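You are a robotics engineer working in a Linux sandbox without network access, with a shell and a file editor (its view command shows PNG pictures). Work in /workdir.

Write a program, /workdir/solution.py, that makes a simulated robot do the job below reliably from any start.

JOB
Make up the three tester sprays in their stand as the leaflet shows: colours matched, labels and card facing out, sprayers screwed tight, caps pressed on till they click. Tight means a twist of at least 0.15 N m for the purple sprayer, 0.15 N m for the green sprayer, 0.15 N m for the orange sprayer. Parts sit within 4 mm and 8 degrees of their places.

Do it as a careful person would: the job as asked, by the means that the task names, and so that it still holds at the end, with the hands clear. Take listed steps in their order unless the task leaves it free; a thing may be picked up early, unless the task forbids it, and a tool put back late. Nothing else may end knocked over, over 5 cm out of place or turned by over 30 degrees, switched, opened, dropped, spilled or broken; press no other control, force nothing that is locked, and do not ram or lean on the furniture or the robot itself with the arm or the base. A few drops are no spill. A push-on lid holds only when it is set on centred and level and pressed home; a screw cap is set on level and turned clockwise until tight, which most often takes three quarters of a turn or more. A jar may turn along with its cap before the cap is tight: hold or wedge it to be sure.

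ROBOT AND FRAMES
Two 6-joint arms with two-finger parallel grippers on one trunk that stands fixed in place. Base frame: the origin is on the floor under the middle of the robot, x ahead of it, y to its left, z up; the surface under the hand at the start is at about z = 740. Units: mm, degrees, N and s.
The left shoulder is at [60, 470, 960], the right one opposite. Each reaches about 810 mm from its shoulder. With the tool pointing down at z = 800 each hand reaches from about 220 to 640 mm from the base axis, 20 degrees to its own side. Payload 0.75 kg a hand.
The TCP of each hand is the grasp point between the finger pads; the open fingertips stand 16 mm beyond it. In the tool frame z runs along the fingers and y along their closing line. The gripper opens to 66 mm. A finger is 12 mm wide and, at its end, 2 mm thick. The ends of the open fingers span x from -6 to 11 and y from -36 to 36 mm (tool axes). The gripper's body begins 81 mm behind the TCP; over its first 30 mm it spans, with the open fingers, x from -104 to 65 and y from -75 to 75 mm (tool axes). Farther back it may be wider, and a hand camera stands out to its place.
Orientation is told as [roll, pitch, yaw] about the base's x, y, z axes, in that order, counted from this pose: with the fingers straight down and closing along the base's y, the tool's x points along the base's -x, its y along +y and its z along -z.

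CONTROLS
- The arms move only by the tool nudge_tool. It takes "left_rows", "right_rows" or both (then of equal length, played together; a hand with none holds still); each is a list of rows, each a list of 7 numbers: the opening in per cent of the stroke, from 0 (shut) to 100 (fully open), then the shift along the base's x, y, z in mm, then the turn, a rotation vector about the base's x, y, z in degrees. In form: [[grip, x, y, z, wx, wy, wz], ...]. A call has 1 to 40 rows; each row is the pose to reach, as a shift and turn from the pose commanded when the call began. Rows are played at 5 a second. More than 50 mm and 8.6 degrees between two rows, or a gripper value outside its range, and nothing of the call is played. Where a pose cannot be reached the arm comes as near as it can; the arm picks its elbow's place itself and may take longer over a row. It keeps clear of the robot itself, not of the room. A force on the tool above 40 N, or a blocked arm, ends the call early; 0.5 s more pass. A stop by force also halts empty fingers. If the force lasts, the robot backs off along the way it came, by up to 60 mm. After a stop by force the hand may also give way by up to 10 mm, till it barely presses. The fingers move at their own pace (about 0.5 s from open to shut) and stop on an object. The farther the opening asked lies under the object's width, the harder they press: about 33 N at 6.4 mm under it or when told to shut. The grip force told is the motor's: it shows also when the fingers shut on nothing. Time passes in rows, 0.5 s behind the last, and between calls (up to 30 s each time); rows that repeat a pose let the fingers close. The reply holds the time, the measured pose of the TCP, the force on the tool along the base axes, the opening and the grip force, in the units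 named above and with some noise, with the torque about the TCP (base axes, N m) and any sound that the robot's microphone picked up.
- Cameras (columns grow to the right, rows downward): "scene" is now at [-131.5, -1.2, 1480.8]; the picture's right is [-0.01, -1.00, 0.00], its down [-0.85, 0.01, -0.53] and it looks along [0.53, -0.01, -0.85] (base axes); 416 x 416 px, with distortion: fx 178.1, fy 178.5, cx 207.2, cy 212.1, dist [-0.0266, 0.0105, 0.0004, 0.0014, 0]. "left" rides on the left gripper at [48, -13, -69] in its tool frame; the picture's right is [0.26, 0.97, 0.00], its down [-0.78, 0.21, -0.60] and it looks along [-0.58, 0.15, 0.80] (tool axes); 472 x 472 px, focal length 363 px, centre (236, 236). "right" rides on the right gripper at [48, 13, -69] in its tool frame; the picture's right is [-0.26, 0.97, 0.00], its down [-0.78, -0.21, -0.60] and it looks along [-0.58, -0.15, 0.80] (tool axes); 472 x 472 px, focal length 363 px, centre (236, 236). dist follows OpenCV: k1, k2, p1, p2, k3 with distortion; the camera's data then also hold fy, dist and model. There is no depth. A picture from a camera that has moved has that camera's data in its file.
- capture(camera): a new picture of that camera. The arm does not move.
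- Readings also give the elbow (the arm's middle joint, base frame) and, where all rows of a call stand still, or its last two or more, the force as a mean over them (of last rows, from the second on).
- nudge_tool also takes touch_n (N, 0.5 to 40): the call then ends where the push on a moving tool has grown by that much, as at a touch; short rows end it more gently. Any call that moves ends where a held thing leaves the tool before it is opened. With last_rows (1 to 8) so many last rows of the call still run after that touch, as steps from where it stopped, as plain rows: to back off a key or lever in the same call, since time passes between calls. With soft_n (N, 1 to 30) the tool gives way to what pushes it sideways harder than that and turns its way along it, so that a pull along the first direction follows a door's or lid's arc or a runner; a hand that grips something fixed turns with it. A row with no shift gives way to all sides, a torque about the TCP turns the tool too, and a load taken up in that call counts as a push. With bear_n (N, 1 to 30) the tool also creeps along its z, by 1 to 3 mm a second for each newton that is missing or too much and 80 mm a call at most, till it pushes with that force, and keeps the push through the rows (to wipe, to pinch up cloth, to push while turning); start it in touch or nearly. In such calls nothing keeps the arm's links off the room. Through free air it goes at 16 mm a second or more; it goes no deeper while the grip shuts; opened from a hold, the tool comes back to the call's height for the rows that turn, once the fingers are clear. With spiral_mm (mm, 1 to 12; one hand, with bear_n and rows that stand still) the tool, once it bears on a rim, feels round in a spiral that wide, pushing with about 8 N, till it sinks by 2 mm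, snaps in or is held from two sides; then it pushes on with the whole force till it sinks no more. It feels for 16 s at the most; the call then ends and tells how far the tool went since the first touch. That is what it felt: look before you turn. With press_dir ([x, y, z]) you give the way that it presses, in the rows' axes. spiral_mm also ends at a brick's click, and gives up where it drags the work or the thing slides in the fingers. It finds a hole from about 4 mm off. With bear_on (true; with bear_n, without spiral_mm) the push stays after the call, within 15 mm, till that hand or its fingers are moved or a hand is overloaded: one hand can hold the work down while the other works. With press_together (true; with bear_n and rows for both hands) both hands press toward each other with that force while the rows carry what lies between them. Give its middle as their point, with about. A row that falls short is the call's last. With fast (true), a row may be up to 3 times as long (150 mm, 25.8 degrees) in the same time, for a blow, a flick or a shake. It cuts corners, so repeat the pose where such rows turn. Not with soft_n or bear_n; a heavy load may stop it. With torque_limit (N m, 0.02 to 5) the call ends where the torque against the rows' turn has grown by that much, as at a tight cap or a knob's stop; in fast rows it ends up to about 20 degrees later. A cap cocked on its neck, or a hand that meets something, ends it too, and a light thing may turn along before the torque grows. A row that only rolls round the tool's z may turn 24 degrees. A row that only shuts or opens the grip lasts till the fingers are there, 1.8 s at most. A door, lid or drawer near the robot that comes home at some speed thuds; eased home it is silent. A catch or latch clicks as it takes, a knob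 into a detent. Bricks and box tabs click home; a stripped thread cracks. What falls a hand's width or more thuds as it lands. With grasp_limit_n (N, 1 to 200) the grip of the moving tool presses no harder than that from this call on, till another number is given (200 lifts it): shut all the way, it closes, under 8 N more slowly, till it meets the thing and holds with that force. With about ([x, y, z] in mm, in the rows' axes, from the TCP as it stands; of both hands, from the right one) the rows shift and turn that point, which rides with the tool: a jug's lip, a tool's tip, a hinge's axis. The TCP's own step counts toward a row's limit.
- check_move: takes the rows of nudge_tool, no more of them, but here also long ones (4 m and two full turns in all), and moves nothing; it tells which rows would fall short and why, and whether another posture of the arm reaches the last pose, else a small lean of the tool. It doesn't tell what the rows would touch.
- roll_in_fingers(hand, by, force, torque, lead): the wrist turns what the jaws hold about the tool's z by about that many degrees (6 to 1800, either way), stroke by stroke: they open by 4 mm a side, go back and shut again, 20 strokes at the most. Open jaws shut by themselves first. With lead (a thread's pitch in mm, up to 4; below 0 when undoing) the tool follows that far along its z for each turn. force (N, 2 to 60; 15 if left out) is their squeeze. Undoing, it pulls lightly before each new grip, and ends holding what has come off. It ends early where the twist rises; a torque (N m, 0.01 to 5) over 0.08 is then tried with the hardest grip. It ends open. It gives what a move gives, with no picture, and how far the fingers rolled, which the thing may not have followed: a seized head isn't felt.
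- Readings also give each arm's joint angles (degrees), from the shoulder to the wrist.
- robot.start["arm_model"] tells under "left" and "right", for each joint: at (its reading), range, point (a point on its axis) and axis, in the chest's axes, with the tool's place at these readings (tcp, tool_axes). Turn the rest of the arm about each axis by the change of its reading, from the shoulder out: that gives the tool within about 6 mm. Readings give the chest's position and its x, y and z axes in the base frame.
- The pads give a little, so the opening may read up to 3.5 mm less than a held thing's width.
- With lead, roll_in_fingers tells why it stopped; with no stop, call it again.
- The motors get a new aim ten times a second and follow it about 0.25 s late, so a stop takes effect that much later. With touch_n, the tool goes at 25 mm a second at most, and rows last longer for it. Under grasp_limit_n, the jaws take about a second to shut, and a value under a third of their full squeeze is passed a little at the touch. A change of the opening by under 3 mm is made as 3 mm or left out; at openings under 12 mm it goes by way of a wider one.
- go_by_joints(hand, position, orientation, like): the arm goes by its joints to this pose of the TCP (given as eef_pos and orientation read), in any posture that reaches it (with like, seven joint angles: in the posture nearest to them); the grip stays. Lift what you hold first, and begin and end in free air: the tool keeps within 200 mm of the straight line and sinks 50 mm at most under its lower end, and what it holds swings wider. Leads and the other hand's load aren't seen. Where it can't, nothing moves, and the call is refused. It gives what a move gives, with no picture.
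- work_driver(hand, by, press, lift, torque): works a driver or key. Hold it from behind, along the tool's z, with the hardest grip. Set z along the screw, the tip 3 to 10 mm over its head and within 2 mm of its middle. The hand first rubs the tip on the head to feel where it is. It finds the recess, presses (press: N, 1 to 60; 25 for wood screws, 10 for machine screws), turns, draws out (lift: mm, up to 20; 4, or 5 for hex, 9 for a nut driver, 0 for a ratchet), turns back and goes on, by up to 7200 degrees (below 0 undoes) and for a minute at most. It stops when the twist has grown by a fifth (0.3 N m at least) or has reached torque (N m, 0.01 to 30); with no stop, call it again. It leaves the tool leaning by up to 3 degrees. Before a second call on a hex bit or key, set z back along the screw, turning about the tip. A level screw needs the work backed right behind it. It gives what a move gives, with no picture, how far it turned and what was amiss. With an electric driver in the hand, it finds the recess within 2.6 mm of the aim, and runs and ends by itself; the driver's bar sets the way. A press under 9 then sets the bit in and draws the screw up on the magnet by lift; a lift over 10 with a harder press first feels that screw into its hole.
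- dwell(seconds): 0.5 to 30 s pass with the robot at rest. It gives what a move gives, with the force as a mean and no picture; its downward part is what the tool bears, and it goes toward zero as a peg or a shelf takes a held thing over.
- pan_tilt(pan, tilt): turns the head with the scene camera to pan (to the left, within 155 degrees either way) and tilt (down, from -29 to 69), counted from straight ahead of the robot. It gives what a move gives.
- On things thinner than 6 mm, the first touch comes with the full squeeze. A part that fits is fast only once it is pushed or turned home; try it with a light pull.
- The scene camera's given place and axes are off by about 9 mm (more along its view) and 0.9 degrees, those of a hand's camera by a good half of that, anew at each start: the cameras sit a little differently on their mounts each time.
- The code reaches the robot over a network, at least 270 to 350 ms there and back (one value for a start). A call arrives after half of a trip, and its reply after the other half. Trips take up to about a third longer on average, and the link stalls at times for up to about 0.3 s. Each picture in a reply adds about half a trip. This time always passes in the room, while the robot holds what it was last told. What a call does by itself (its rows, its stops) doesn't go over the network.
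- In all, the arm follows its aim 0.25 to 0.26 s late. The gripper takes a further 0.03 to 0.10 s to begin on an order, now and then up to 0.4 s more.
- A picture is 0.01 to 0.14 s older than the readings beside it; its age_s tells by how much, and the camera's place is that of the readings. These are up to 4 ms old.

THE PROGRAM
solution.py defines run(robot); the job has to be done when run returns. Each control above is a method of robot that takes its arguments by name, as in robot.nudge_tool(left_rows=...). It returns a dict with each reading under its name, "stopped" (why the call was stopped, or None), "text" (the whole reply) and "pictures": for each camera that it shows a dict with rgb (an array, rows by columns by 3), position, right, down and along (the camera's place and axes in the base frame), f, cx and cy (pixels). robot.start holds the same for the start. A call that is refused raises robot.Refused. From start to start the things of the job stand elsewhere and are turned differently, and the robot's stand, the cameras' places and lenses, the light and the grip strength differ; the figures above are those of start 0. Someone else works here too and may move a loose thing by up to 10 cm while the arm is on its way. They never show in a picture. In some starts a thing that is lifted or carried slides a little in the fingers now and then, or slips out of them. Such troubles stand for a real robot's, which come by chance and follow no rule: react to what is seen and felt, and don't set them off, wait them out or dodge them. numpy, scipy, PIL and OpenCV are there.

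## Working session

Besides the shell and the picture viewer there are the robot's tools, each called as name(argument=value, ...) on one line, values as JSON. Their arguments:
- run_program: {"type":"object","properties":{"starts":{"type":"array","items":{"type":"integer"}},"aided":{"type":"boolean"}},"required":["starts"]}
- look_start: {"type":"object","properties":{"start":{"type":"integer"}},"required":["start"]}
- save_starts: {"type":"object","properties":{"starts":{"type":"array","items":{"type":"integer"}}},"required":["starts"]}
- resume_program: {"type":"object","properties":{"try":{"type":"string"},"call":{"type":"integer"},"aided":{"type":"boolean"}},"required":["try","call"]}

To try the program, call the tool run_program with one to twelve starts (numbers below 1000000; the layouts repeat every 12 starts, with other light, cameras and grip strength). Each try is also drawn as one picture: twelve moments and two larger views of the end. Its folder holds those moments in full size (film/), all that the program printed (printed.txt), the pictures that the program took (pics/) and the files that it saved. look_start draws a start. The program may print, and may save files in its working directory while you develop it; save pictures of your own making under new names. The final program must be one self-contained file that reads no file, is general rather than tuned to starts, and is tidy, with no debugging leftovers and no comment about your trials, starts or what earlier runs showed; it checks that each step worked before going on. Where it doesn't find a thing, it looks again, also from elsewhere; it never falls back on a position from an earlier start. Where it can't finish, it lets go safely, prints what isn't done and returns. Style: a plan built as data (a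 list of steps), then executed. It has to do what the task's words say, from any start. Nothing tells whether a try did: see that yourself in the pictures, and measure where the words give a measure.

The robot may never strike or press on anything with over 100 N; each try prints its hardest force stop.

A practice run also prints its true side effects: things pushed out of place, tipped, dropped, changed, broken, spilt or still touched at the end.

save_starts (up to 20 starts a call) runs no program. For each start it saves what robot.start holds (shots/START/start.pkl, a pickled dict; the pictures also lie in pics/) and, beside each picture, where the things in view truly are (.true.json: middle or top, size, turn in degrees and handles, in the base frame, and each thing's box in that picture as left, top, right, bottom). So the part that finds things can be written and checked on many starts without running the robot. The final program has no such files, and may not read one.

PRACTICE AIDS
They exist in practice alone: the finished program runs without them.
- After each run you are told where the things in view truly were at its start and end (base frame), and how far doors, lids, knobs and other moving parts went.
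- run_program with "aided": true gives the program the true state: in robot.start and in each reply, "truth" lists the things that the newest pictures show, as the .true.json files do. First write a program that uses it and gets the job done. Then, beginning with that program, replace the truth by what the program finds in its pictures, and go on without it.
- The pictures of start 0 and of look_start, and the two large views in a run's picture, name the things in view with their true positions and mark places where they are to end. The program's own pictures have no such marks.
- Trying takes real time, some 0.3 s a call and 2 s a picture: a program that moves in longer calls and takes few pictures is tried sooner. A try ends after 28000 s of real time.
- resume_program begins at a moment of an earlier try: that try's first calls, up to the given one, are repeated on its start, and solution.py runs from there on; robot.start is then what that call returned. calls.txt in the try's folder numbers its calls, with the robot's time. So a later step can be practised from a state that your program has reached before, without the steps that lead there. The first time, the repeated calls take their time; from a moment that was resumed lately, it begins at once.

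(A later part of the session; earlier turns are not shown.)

View /workdir/m.png

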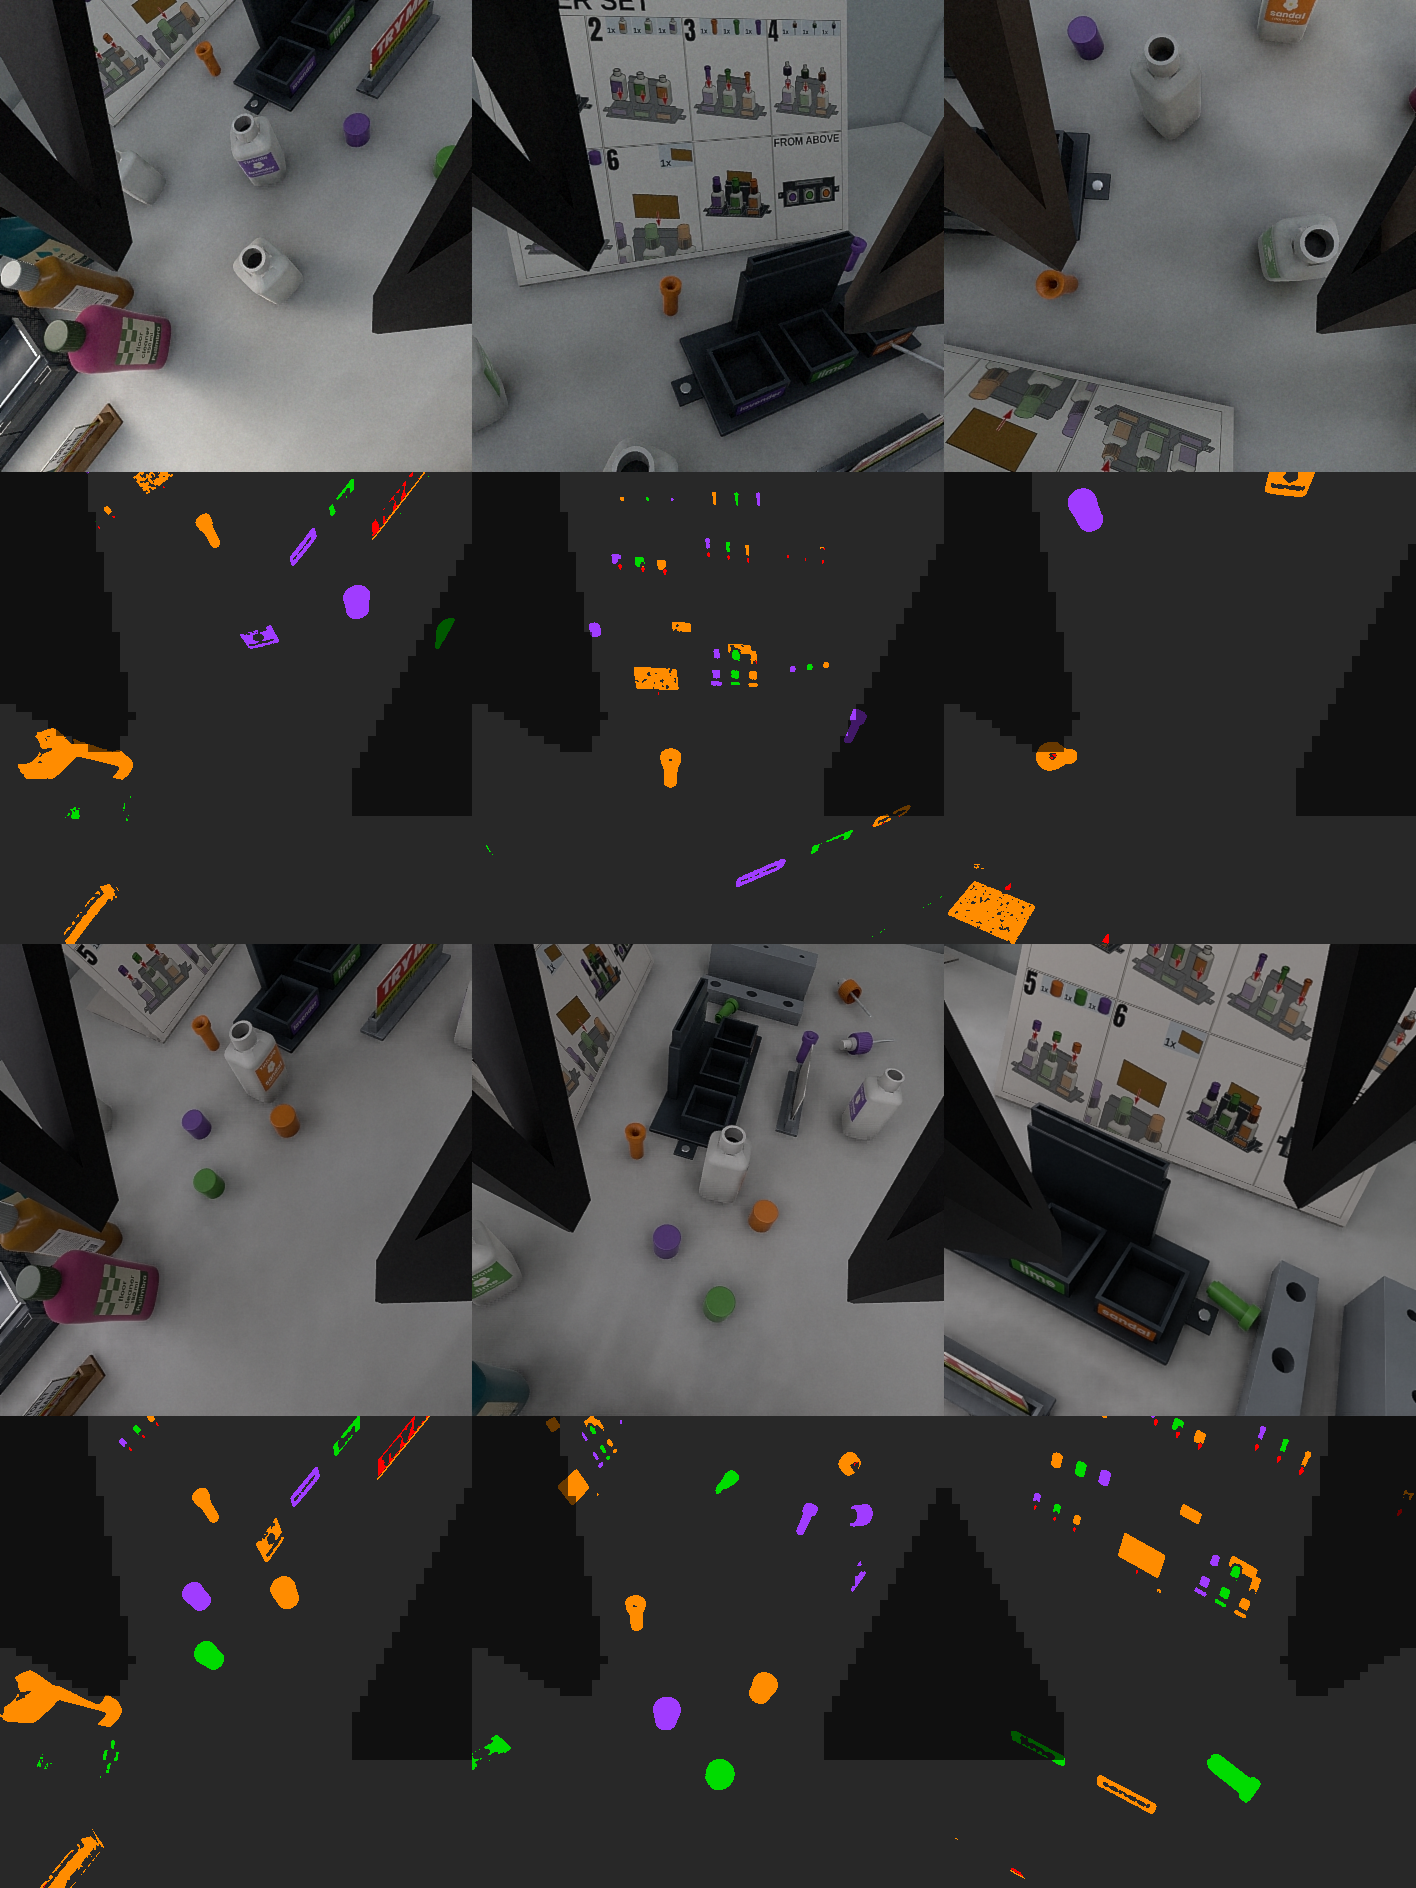

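```bash
cd /workdir && ls -la . src dev runs && wc -l src/*.py
```

```text
.:
total 2908
drwxr-xr-x  8 agent agent    4096 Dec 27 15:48 .
drwxr-xr-x 22 root  root     4096 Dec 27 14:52 ..
drwxr-xr-x  2 agent agent    4096 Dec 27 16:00 dev
-rw-r--r--  1 agent agent     483 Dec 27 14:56 lay.py
-rw-r--r--  1 agent agent 1849389 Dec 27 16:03 m.png
-rw-r--r--  1 agent agent 1039303 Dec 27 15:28 m2.png
-rw-r--r--  1 agent agent     602 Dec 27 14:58 mont.py
-rw-r--r--  1 agent agent    2802 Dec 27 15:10 o0.txt
-rw-r--r--  1 agent agent    2797 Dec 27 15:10 o8.txt
drwxr-xr-x  2 agent agent    4096 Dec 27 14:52 pics
drwxr-xr-x 17 agent agent    4096 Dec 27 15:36 runs
drwxr-xr-x 14 agent agent    4096 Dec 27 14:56 shots
-rw-r--r--  1 agent agent   25992 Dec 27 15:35 solution.py
drwxr-xr-x  2 agent agent    4096 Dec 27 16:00 src
drwxr-xr-x  3 agent agent    4096 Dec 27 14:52 start0
-rw-r--r--  1 agent agent     372 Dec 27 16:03 t.py

dev:
total 172
drwxr-xr-x 2 agent agent  4096 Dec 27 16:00 .
drwxr-xr-x 8 agent agent  4096 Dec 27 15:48 ..
-rw-r--r-- 1 agent agent   597 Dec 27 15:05 a1.py
-rw-r--r-- 1 agent agent  2618 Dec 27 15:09 a2.py
-rw-r--r-- 1 agent agent  1942 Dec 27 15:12 a3.py
-rw-r--r-- 1 agent agent   960 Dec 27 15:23 a4.py
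-rw-r--r-- 1 agent agent   500 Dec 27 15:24 a5.py
-rw-r--r-- 1 agent agent  1651 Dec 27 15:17 base.py
-rw-r--r-- 1 agent agent 28949 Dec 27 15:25 cal0.pkl
-rw-r--r-- 1 agent agent   881 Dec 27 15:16 cu.py
-rw-r--r-- 1 agent agent  5123 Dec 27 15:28 dim.pkl
-rw-r--r-- 1 agent agent 20712 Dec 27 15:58 dim3.pkl
-rw-r--r-- 1 agent agent  1201 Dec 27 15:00 e1.py
-rw-r--r-- 1 agent agent  1953 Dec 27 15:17 e2.py
-rw-r--r-- 1 agent agent  2225 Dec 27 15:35 e3.py
-rw-r--r-- 1 agent agent  1091 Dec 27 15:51 fing.py
-rw-r--r-- 1 agent agent  2410 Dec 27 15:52 fing2.py
-rw-r--r-- 1 agent agent   949 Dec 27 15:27 fitdim.py
-rw-r--r-- 1 agent agent  2909 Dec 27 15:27 fitdim2.py
-rw-r--r-- 1 agent agent  4271 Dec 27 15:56 fitdim3.py
-rw-r--r-- 1 agent agent  1490 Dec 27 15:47 fr.py
-rw-r--r-- 1 agent agent  2206 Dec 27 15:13 kin.py
-rw-r--r-- 1 agent agent  3067 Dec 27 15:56 ld.py
-rw-r--r-- 1 agent agent  1615 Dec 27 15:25 ortho.py
-rw-r--r-- 1 agent agent   738 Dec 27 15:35 rec.py
-rw-r--r-- 1 agent agent  4019 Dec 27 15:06 sfm.py
-rw-r--r-- 1 agent agent  2706 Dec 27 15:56 shapes.py
-rw-r--r-- 1 agent agent   660 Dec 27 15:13 sv.py
-rw-r--r-- 1 agent agent  2401 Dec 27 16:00 tfind.py

runs:
total 68
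drwxr-xr-x 17 agent agent 4096 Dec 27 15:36 .
drwxr-xr-x  8 agent agent 4096 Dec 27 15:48 ..
drwxr-xr-x  3 agent agent 4096 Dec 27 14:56 002_start1
drwxr-xr-x  4 agent agent 4096 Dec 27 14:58 003_start0
drwxr-xr-x  4 agent agent 4096 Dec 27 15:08 004_start0
drwxr-xr-x  4 agent agent 4096 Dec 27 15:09 004_start8
drwxr-xr-x  4 agent agent 4096 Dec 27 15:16 005_start0
drwxr-xr-x  4 agent agent 4096 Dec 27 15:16 005_start1
drwxr-xr-x  4 agent agent 4096 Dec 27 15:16 005_start11
drwxr-xr-x  4 agent agent 4096 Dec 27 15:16 005_start3
drwxr-xr-x  4 agent agent 4096 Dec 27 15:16 005_start4
drwxr-xr-x  4 agent agent 4096 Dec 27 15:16 005_start7
drwxr-xr-x  4 agent agent 4096 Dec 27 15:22 006_start0
drwxr-xr-x  4 agent agent 4096 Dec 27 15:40 007_start12
drwxr-xr-x  4 agent agent 4096 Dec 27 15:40 007_start14
drwxr-xr-x  4 agent agent 4096 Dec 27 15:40 007_start17
drwxr-xr-x  4 agent agent 4096 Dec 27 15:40 007_start21

src:
total 64
drwxr-xr-x 2 agent agent  4096 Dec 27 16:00 .
drwxr-xr-x 8 agent agent  4096 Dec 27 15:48 ..
-rw-r--r-- 1 agent agent  4948 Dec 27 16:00 a_kin.py
-rw-r--r-- 1 agent agent  4767 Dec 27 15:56 b1_shape.py
-rw-r--r-- 1 agent agent  4081 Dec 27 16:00 b2_models.py
-rw-r--r-- 1 agent agent  9348 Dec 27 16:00 b3_view.py
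-rw-r--r-- 1 agent agent  8965 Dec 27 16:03 c_calib.py
-rw-r--r-- 1 agent agent 11228 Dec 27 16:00 d_find.py
  166 src/a_kin.py
   97 src/b1_shape.py
  105 src/b2_models.py
  204 src/b3_view.py
  182 src/c_calib.py
  196 src/d_find.py
  950 total
```

```bash
cd /workdir && cat src/a_kin.py src/b1_shape.py src/b2_models.py
```

```text
"""Makes up the three tester sprays in their stand.

Units are mm and degrees, in the base frame. Poses are 4 x 4 matrices.
"""
import functools
import itertools

import cv2
import numpy as np
from scipy import ndimage
from scipy.linalg import block_diag
from scipy.spatial import ConvexHull
from scipy.spatial.transform import Rotation

TABLE = 740.0
HANDS = ("left", "right")
COLOURS = ("purple", "green", "orange")
UP = np.array([0.0, 0.0, 1.0])


class Trouble(Exception):
    """A step did not work out."""


# ---------------------------------------------------------------- geometry

def turn_about(axis, angle):
    """Rotation matrices about base axis 0, 1 or 2, one for each angle."""
    angle = np.radians(angle)
    i, j = (axis + 1) % 3, (axis + 2) % 3
    R = np.zeros(np.shape(angle) + (3, 3))
    R[..., axis, axis] = 1
    R[..., i, i] = R[..., j, j] = np.cos(angle)
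    R[..., j, i] = np.sin(angle)
    R[..., i, j] = -R[..., j, i]
    return R


def rx(angle):
    return turn_about(0, angle)


def ry(angle):
    return turn_about(1, angle)


def rz(angle):
    return turn_about(2, angle)


def rot(vector):
    return Rotation.from_rotvec(vector, degrees=True).as_matrix()


def rotvec(R):
    return Rotation.from_matrix(R).as_rotvec(degrees=True)


def pose(p=(0, 0, 0), R=np.eye(3)):
    T = np.zeros(np.broadcast_shapes(np.shape(p)[:-1], np.shape(R)[:-2]) + (4, 4))
    T[..., :3, :3], T[..., :3, 3], T[..., 3, 3] = R, p, 1
    return T


def inv(T):
    return np.linalg.inv(T)


def carry(T, points):
    return np.asarray(points, float) @ np.swapaxes(T[..., :3, :3], -1, -2) + (
        T[..., None, :3, 3] if T.ndim > 2 else T[:3, 3])


def shifted(T, by):
    return pose(by) @ T


def nudged(T, twist):
    """T shifted, and turned about its own origin, along the outer axes."""
    return pose(T[:3, 3] + twist[:3], rot(twist[3:]) @ T[:3, :3])


def offset(T, origin):
    """The twist that nudges origin into T."""
    turn = T[..., :3, :3] @ np.swapaxes(origin[..., :3, :3], -1, -2)
    return np.concatenate([T[..., :3, 3] - origin[..., :3, 3], rotvec(turn)], -1)


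def norm(v):
    return np.linalg.norm(v, axis=-1)


def unit(v):
    return np.asarray(v, float) / np.maximum(norm(v), 1e-9)[..., None]


def angle(a, b):
    return np.degrees(np.arccos(np.clip(np.sum(unit(a) * unit(b), -1), -1, 1)))


def heading(v):
    return np.degrees(np.arctan2(v[..., 1], v[..., 0]))


def wrap(a):
    return (a + 180) % 360 - 180


def along(axis):
    """The least rotation that takes z to this axis."""
    return rz(heading(axis)) @ ry(angle(axis, UP)) @ rz(-heading(axis))


# -------------------------------------------------------------- kinematics

SHOULDER = {"left": np.array([60.0, 470, 960]), "right": np.array([60.0, -470, 960])}
SIDE = {"left": -1, "right": 1}
UPPER_ARM, CRANK, FOREARM, HAND = 305.85, 11.23, 300.0, 199.75
JOINT_LOW = np.array([-150.0, -90, 24, -165, 10, -170])
JOINT_HIGH = np.array([150.0, 67, 165, 165, 121, 170])
MOUNT = {h: pose([47.82, 12.75 * s, -69.65], rz(14.83 * s) @ ry(-36.62) @ rz(90)) for h, s in SIDE.items()}


def links(hand, q):
    """Elbow, wrist and tool pose at the joint angles q."""
    waist, shoulder, elbow, roll, pitch, spin = np.moveaxis(np.asarray(q, float), -1, 0)
    e = SHOULDER[hand] + (rz(waist) @ ry(shoulder + CRANK))[..., 2] * UPPER_ARM
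    forearm = rz(waist) @ ry(shoulder + elbow)
    w = e + forearm[..., 2] * FOREARM
    R = forearm @ rz(roll) @ ry(pitch) @ rz(spin)
    return e, w, pose(w + R[..., 2] * HAND, R)


def forward(hand, q):
    return links(hand, q)[2]


def inverse(hand, T):
    """Joint angles for tool poses; out of reach, the elbow comes out straight."""
    w = T[..., :3, 3] - T[..., :3, 2] * HAND - SHOULDER[hand]
    d = norm(w)
    u, v = (np.degrees(np.arccos(np.clip((a * a + d * d - b * b) / (2 * a * d), -1, 1)))
            for a, b in ((UPPER_ARM, FOREARM), (FOREARM, UPPER_ARM)))
    waist, shoulder, elbow = heading(w), angle(w, UP) - u - CRANK, u + v + CRANK
    M = np.swapaxes(rz(waist) @ ry(shoulder + elbow), -1, -2) @ T[..., :3, :3]
    spin = np.degrees(np.arctan2(M[..., 2, 1], -M[..., 2, 0]))
    return np.stack([waist, shoulder, elbow, heading(M[..., 2]), angle(M[..., 2], UP), spin], -1)


def leeway(q):
    """Degrees left to the nearest joint limit."""
    return np.minimum(q - JOINT_LOW, JOINT_HIGH - q).min(-1)


def jacobian(hand, q, rider=np.eye(4)):
    """The twist of a frame that rides on the tool, for one degree of each joint."""
    return offset(forward(hand, q + 0.01 * np.eye(6)) @ rider, forward(hand, q) @ rider).T / 0.01


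def aim_camera(hand, eye, target, spin):
    """The tool pose whose camera looks from eye at target."""
    ahead = unit(np.subtract(target, eye))
    out = rz(heading(np.subtract(eye, SHOULDER[hand])) + spin)[:, 0]
    down = unit(out - ahead * (out @ ahead))
    return pose(eye, np.transpose([np.cross(down, ahead), down, ahead])) @ inv(MOUNT[hand])


# ------------------------------------------------------------------ shapes

GREY, RED = 3, 4    # picture channels after those of the three colours


class Shape:
    """Convex solids, and the edges that a picture shows of them."""
    FACES = 20

    def __init__(self):
        self.planes = np.zeros((0, self.FACES, 4))
        self.blocks = np.zeros((0, 7))    # middle, half sizes, radius of the upright corners
        self.edges = np.zeros((0, 7))     # point, direction, channel
        self.limbs = []                   # x, y, radius, lower z, upper z, channel

    def solid(self, corners, radius=0.0):
        planes = np.unique(ConvexHull(corners).equations.round(4), axis=0)
        self.planes = np.r_[self.planes, [np.resize(planes, (self.FACES, 4))]]
        low, high = np.min(corners, 0), np.max(corners, 0)
        self.blocks = np.r_[self.blocks, [[*(high + low) / 2, *(high - low) / 2, radius]]]

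    def line(self, a, b, channel=GREY, pitch=5):
        a, b = np.array(a, float), np.array(b, float)
        n = max(2, round(norm(b - a) / pitch))
        points = a + (b - a) * np.linspace(0.5 / n, 1 - 0.5 / n, n)[:, None]
        self.edges = np.r_[self.edges, np.c_[points, np.tile([*unit(b - a), channel], (n, 1))]]

    def loop(self, corners, channel=GREY):
        for a, b in zip(corners, np.roll(corners, 1, axis=0)):
            self.line(a, b, channel)

    def frame(self, xs, ys, z):
        self.loop([(xs[0], ys[0], z), (xs[1], ys[0], z), (xs[1], ys[1], z), (xs[0], ys[1], z)])

    def patch(self, x, ys, zs, channel):
        self.loop([(x, ys[0], zs[0]), (x, ys[1], zs[0]), (x, ys[1], zs[1]), (x, ys[0], zs[1])], channel)

    def ring(self, radius, z, channel=GREY, at=(0, 0), n=28):
        R = rz(np.arange(n) * 360 / n)
        self.edges = np.r_[self.edges, np.c_[R[..., 0] * radius + [*at, z], R[..., 1], np.full(n, channel)]]

    def box(self, xs, ys, zs, top=True, sides=True):
        self.solid(list(itertools.product(xs, ys, zs)))
        if top:
            self.frame(xs, ys, zs[1])
        for corner in itertools.product(xs, ys) if sides else ():
            self.line((*corner, zs[0]), (*corner, zs[1]))

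    def cylinder(self, radius, zs, channel=GREY, rims=(0, 1)):
        around = rz(np.arange(16) * 22.5)[..., 0] * radius
        self.solid(np.concatenate([around + z * UP for z in zs]), radius)
        self.limbs.append((0, 0, radius, *zs, channel))
        for k in rims:
            self.ring(radius, zs[k], channel)

    def outline(self, eye):
        """The edges with the limbs of the round sides, as seen from eye."""
        edges = [self.edges]
        for x, y, radius, low, high, channel in self.limbs:
            to_eye = eye - [x, y, 0]
            swing = np.degrees(np.arccos(min(1, radius / max(norm(to_eye[:2]), 1e-6))))
            n = max(3, round((high - low) / 3))
            for side in (-swing, swing):
                edge = np.tile([*(rz(heading(to_eye) + side)[:, 0] * radius + [x, y, 0]), 0, 0, 1, channel], (n, 1))
                edge[:, 2] = np.linspace(low, high, n + 2)[1:-1]
                edges.append(edge)
        return np.concatenate(edges)

    def hides(self, points, eye, grow=-0.25):
        """Which of the points the solids hide from eye."""
        ray, middles = eye - points, self.blocks[:, :3]
        share = np.clip(np.einsum("nsi,ni->ns", middles - points[:, None], ray) / norm(ray)[:, None] ** 2, 0, 1)
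        passing = norm(points[:, None] + share[..., None] * ray[:, None] - middles)
        n, s = np.nonzero(passing < norm(self.blocks[:, 3:6]) + max(grow, 0))
        planes = self.planes[s]
        start = np.einsum("kfi,ki->kf", planes[..., :3], points[n]) + planes[..., 3] - grow
        slope = np.einsum("kfi,ki->kf", planes[..., :3], ray[n]) + 1e-9
        enter = np.where(slope < 0, -start / slope, 0).max(1, initial=0)
        leave = np.where(slope > 0, -start / slope, 1).min(1, initial=1)
        hidden = np.zeros(len(points), bool)
        hidden[n[enter < leave]] = True
        return hidden

    def distance(self, points):
        """How far the points are from the solids; below zero inside."""
        nearest = np.full(len(points), np.inf)
        for block in self.blocks:
            x, y, z = (abs(points - block[:3]) - block[3:6] + [block[6], block[6], 0]).T
            flat = np.hypot(np.maximum(x, 0), np.maximum(y, 0)) + np.minimum(np.maximum(x, y), 0) - block[6]
            apart = np.hypot(np.maximum(flat, 0), np.maximum(z, 0)) + np.minimum(np.maximum(flat, z), 0)
            nearest = np.minimum(nearest, apart)
        return nearest

    def bounds(self):
        return (self.blocks[:, :3] - self.blocks[:, 3:6]).min(0), (self.blocks[:, :3] + self.blocks[:, 3:6]).max(0)


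def finger_shape(side):
    """A finger in the tool frame, with its inner tip at y = 0."""
    shape, mirror = Shape(), np.array([1, side, 1])
    shape.solid(mirror * [(-1.2, 0, 15.4), (8.6, 0, 15.4), (-1.2, 2, 15.4), (8.6, 2, 15.4), (-24.6, 6.5, -50),
                          (21.8, 6.5, -50), (-24.6, 30.6, -50), (21.8, 30.6, -50)])
    shape.solid(mirror * np.array(list(itertools.product((-30, 28), (6, 31), (-75, -41)))))
    for a, b in (((0, 0, 15.4), (7.4, 0, 15.4)), ((-1.2, 0, 15.4), (-13.86, 3.5, -20)),
                 ((8.56, 2, 15.4), (15.72, 17.47, -20))):
        shape.line(mirror * a, mirror * b, pitch=2)
    return shape


FINGER = {side: finger_shape(side) for side in (-1, 1)}
POCKET_YS, POCKET_FLOOR, POCKET_TOP = (75.0, 0.0, -75.0), 4.0, 30.0
SLOT_X, SLOT_TOP = 51.2, 102.0
NECK_TOP, FLANGE, COLLAR_TOP = 92.0, 36.2, 23.5


def stand_shape(colours):
    """Its origin is on the table under the middle pocket, and it faces -x."""
    shape = Shape()
    shape.box((-36.2, 61.8), (-115.1, 115.1), (0, 3.6), sides=False)
    for side in (-1, 1):
        shape.box((0, 24), (side * 115, side * 137.1), (0, 3), False, False)
        shape.ring(4.8, 5.4, at=(11.9, side * 127.1), n=12)
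    for y, colour in zip(POCKET_YS, colours):
        for wall in ((23.5, 27), (-27, -23.5)):
            shape.box(wall, (y - 27, y + 27), (0, POCKET_TOP), False, False)
            shape.box((-27, 27), np.add(wall, y), (0, POCKET_TOP), False, False)
        for half in (23.5, 27):
            shape.frame((-half, half), (y - half, y + half), POCKET_TOP)
        shape.patch(-27.3, (y - 23.4, y + 23.4), (8.4, 25.8), colour)
    shape.box((45, 57.2), (-59.7, 59.7), (0, 83))
    shape.box((46.3, 56), (-55.5, 55.5), (83, SLOT_TOP))
    shape.frame((48.8, 53.5), (-53, 53), SLOT_TOP)
    return shape


def foot_shape():
    shape = Shape()
    shape.box((-14.4, 14.4), (-58.4, 58.4), (0, 2.8), sides=False)
    shape.box((-4.8, 4.8), (-55.6, 55.6), (2.8, 24))
    return shape


def rack_shape(half_width, height, bore):
    shape = Shape()
    shape.box((-84.8, 84.8), (-half_width, half_width), (0, height))
    for x in (-60, 0, 60):
        shape.ring(bore, height, at=(x, 0), n=16)
    return shape


def card_shape():
    shape = Shape()
    shape.box((-0.5, 0.5), (-50, 50), (0, 55), False, False)
    shape.patch(-0.6, (-49.9, 49.9), (27.8, 54), RED)
    shape.line((0.6, -50, 55), (0.6, 50, 55))
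    return shape


def bottle_shape(colour):
    shape, corner = Shape(), 7.5
    middles = [rz(a) @ [20.5 - corner, 20.5 - corner, 0] for a in (0, 90, 180, 270)]
    shape.solid([m + rz(90 * k + a)[:, 0] * corner + z * UP
                 for k, m in enumerate(middles) for a in (0, 30, 60, 90) for z in (0, 71)], corner)
    shape.limbs += [(*m[:2], corner, 6, 64, GREY) for m in middles]
    shape.cylinder(11, (75, NECK_TOP), rims=(1,))
    shape.ring(8.3, NECK_TOP)
    if colour is not None:
        shape.patch(-20.8, (-17.2, 17.2), (26.4, 63.4), colour)
    return shape


def cartridge_shape(colour):
    shape = Shape()
    shape.cylinder(7.15, (0, FLANGE), colour, rims=(0,))
    shape.cylinder(10.6, (FLANGE, 44), colour)
    return shape


def sprayer_shape(colour):
    """Its origin is in the collar's open end."""
    shape = Shape()
    shape.cylinder(15.4, (0, COLLAR_TOP), colour)
    shape.cylinder(9.65, (COLLAR_TOP, 30), rims=(1,))
    shape.cylinder(7, (30, 43.4), rims=(1,))
    shape.cylinder(1.8, (-57, 0), rims=())
    return shape


def cap_shape(colour):
    """Its origin is in the open end."""
    shape = Shape()
    shape.cylinder(12.75, (0, 25), colour)
    return shape


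SHAPES = {("foot", None): foot_shape(), ("low rack", None): rack_shape(18, 22, 8.3), ("card", None): card_shape(),
          ("high rack", None): rack_shape(22, 60, 4), ("stand", None): stand_shape((0, 1, 2)),
          ("bottle", None): bottle_shape(None)}
SHAPES.update({(kind, colour): make(colour) for colour in range(3) for kind, make in (
    ("bottle", bottle_shape), ("cartridge", cartridge_shape), ("sprayer", sprayer_shape), ("cap", cap_shape))})
```

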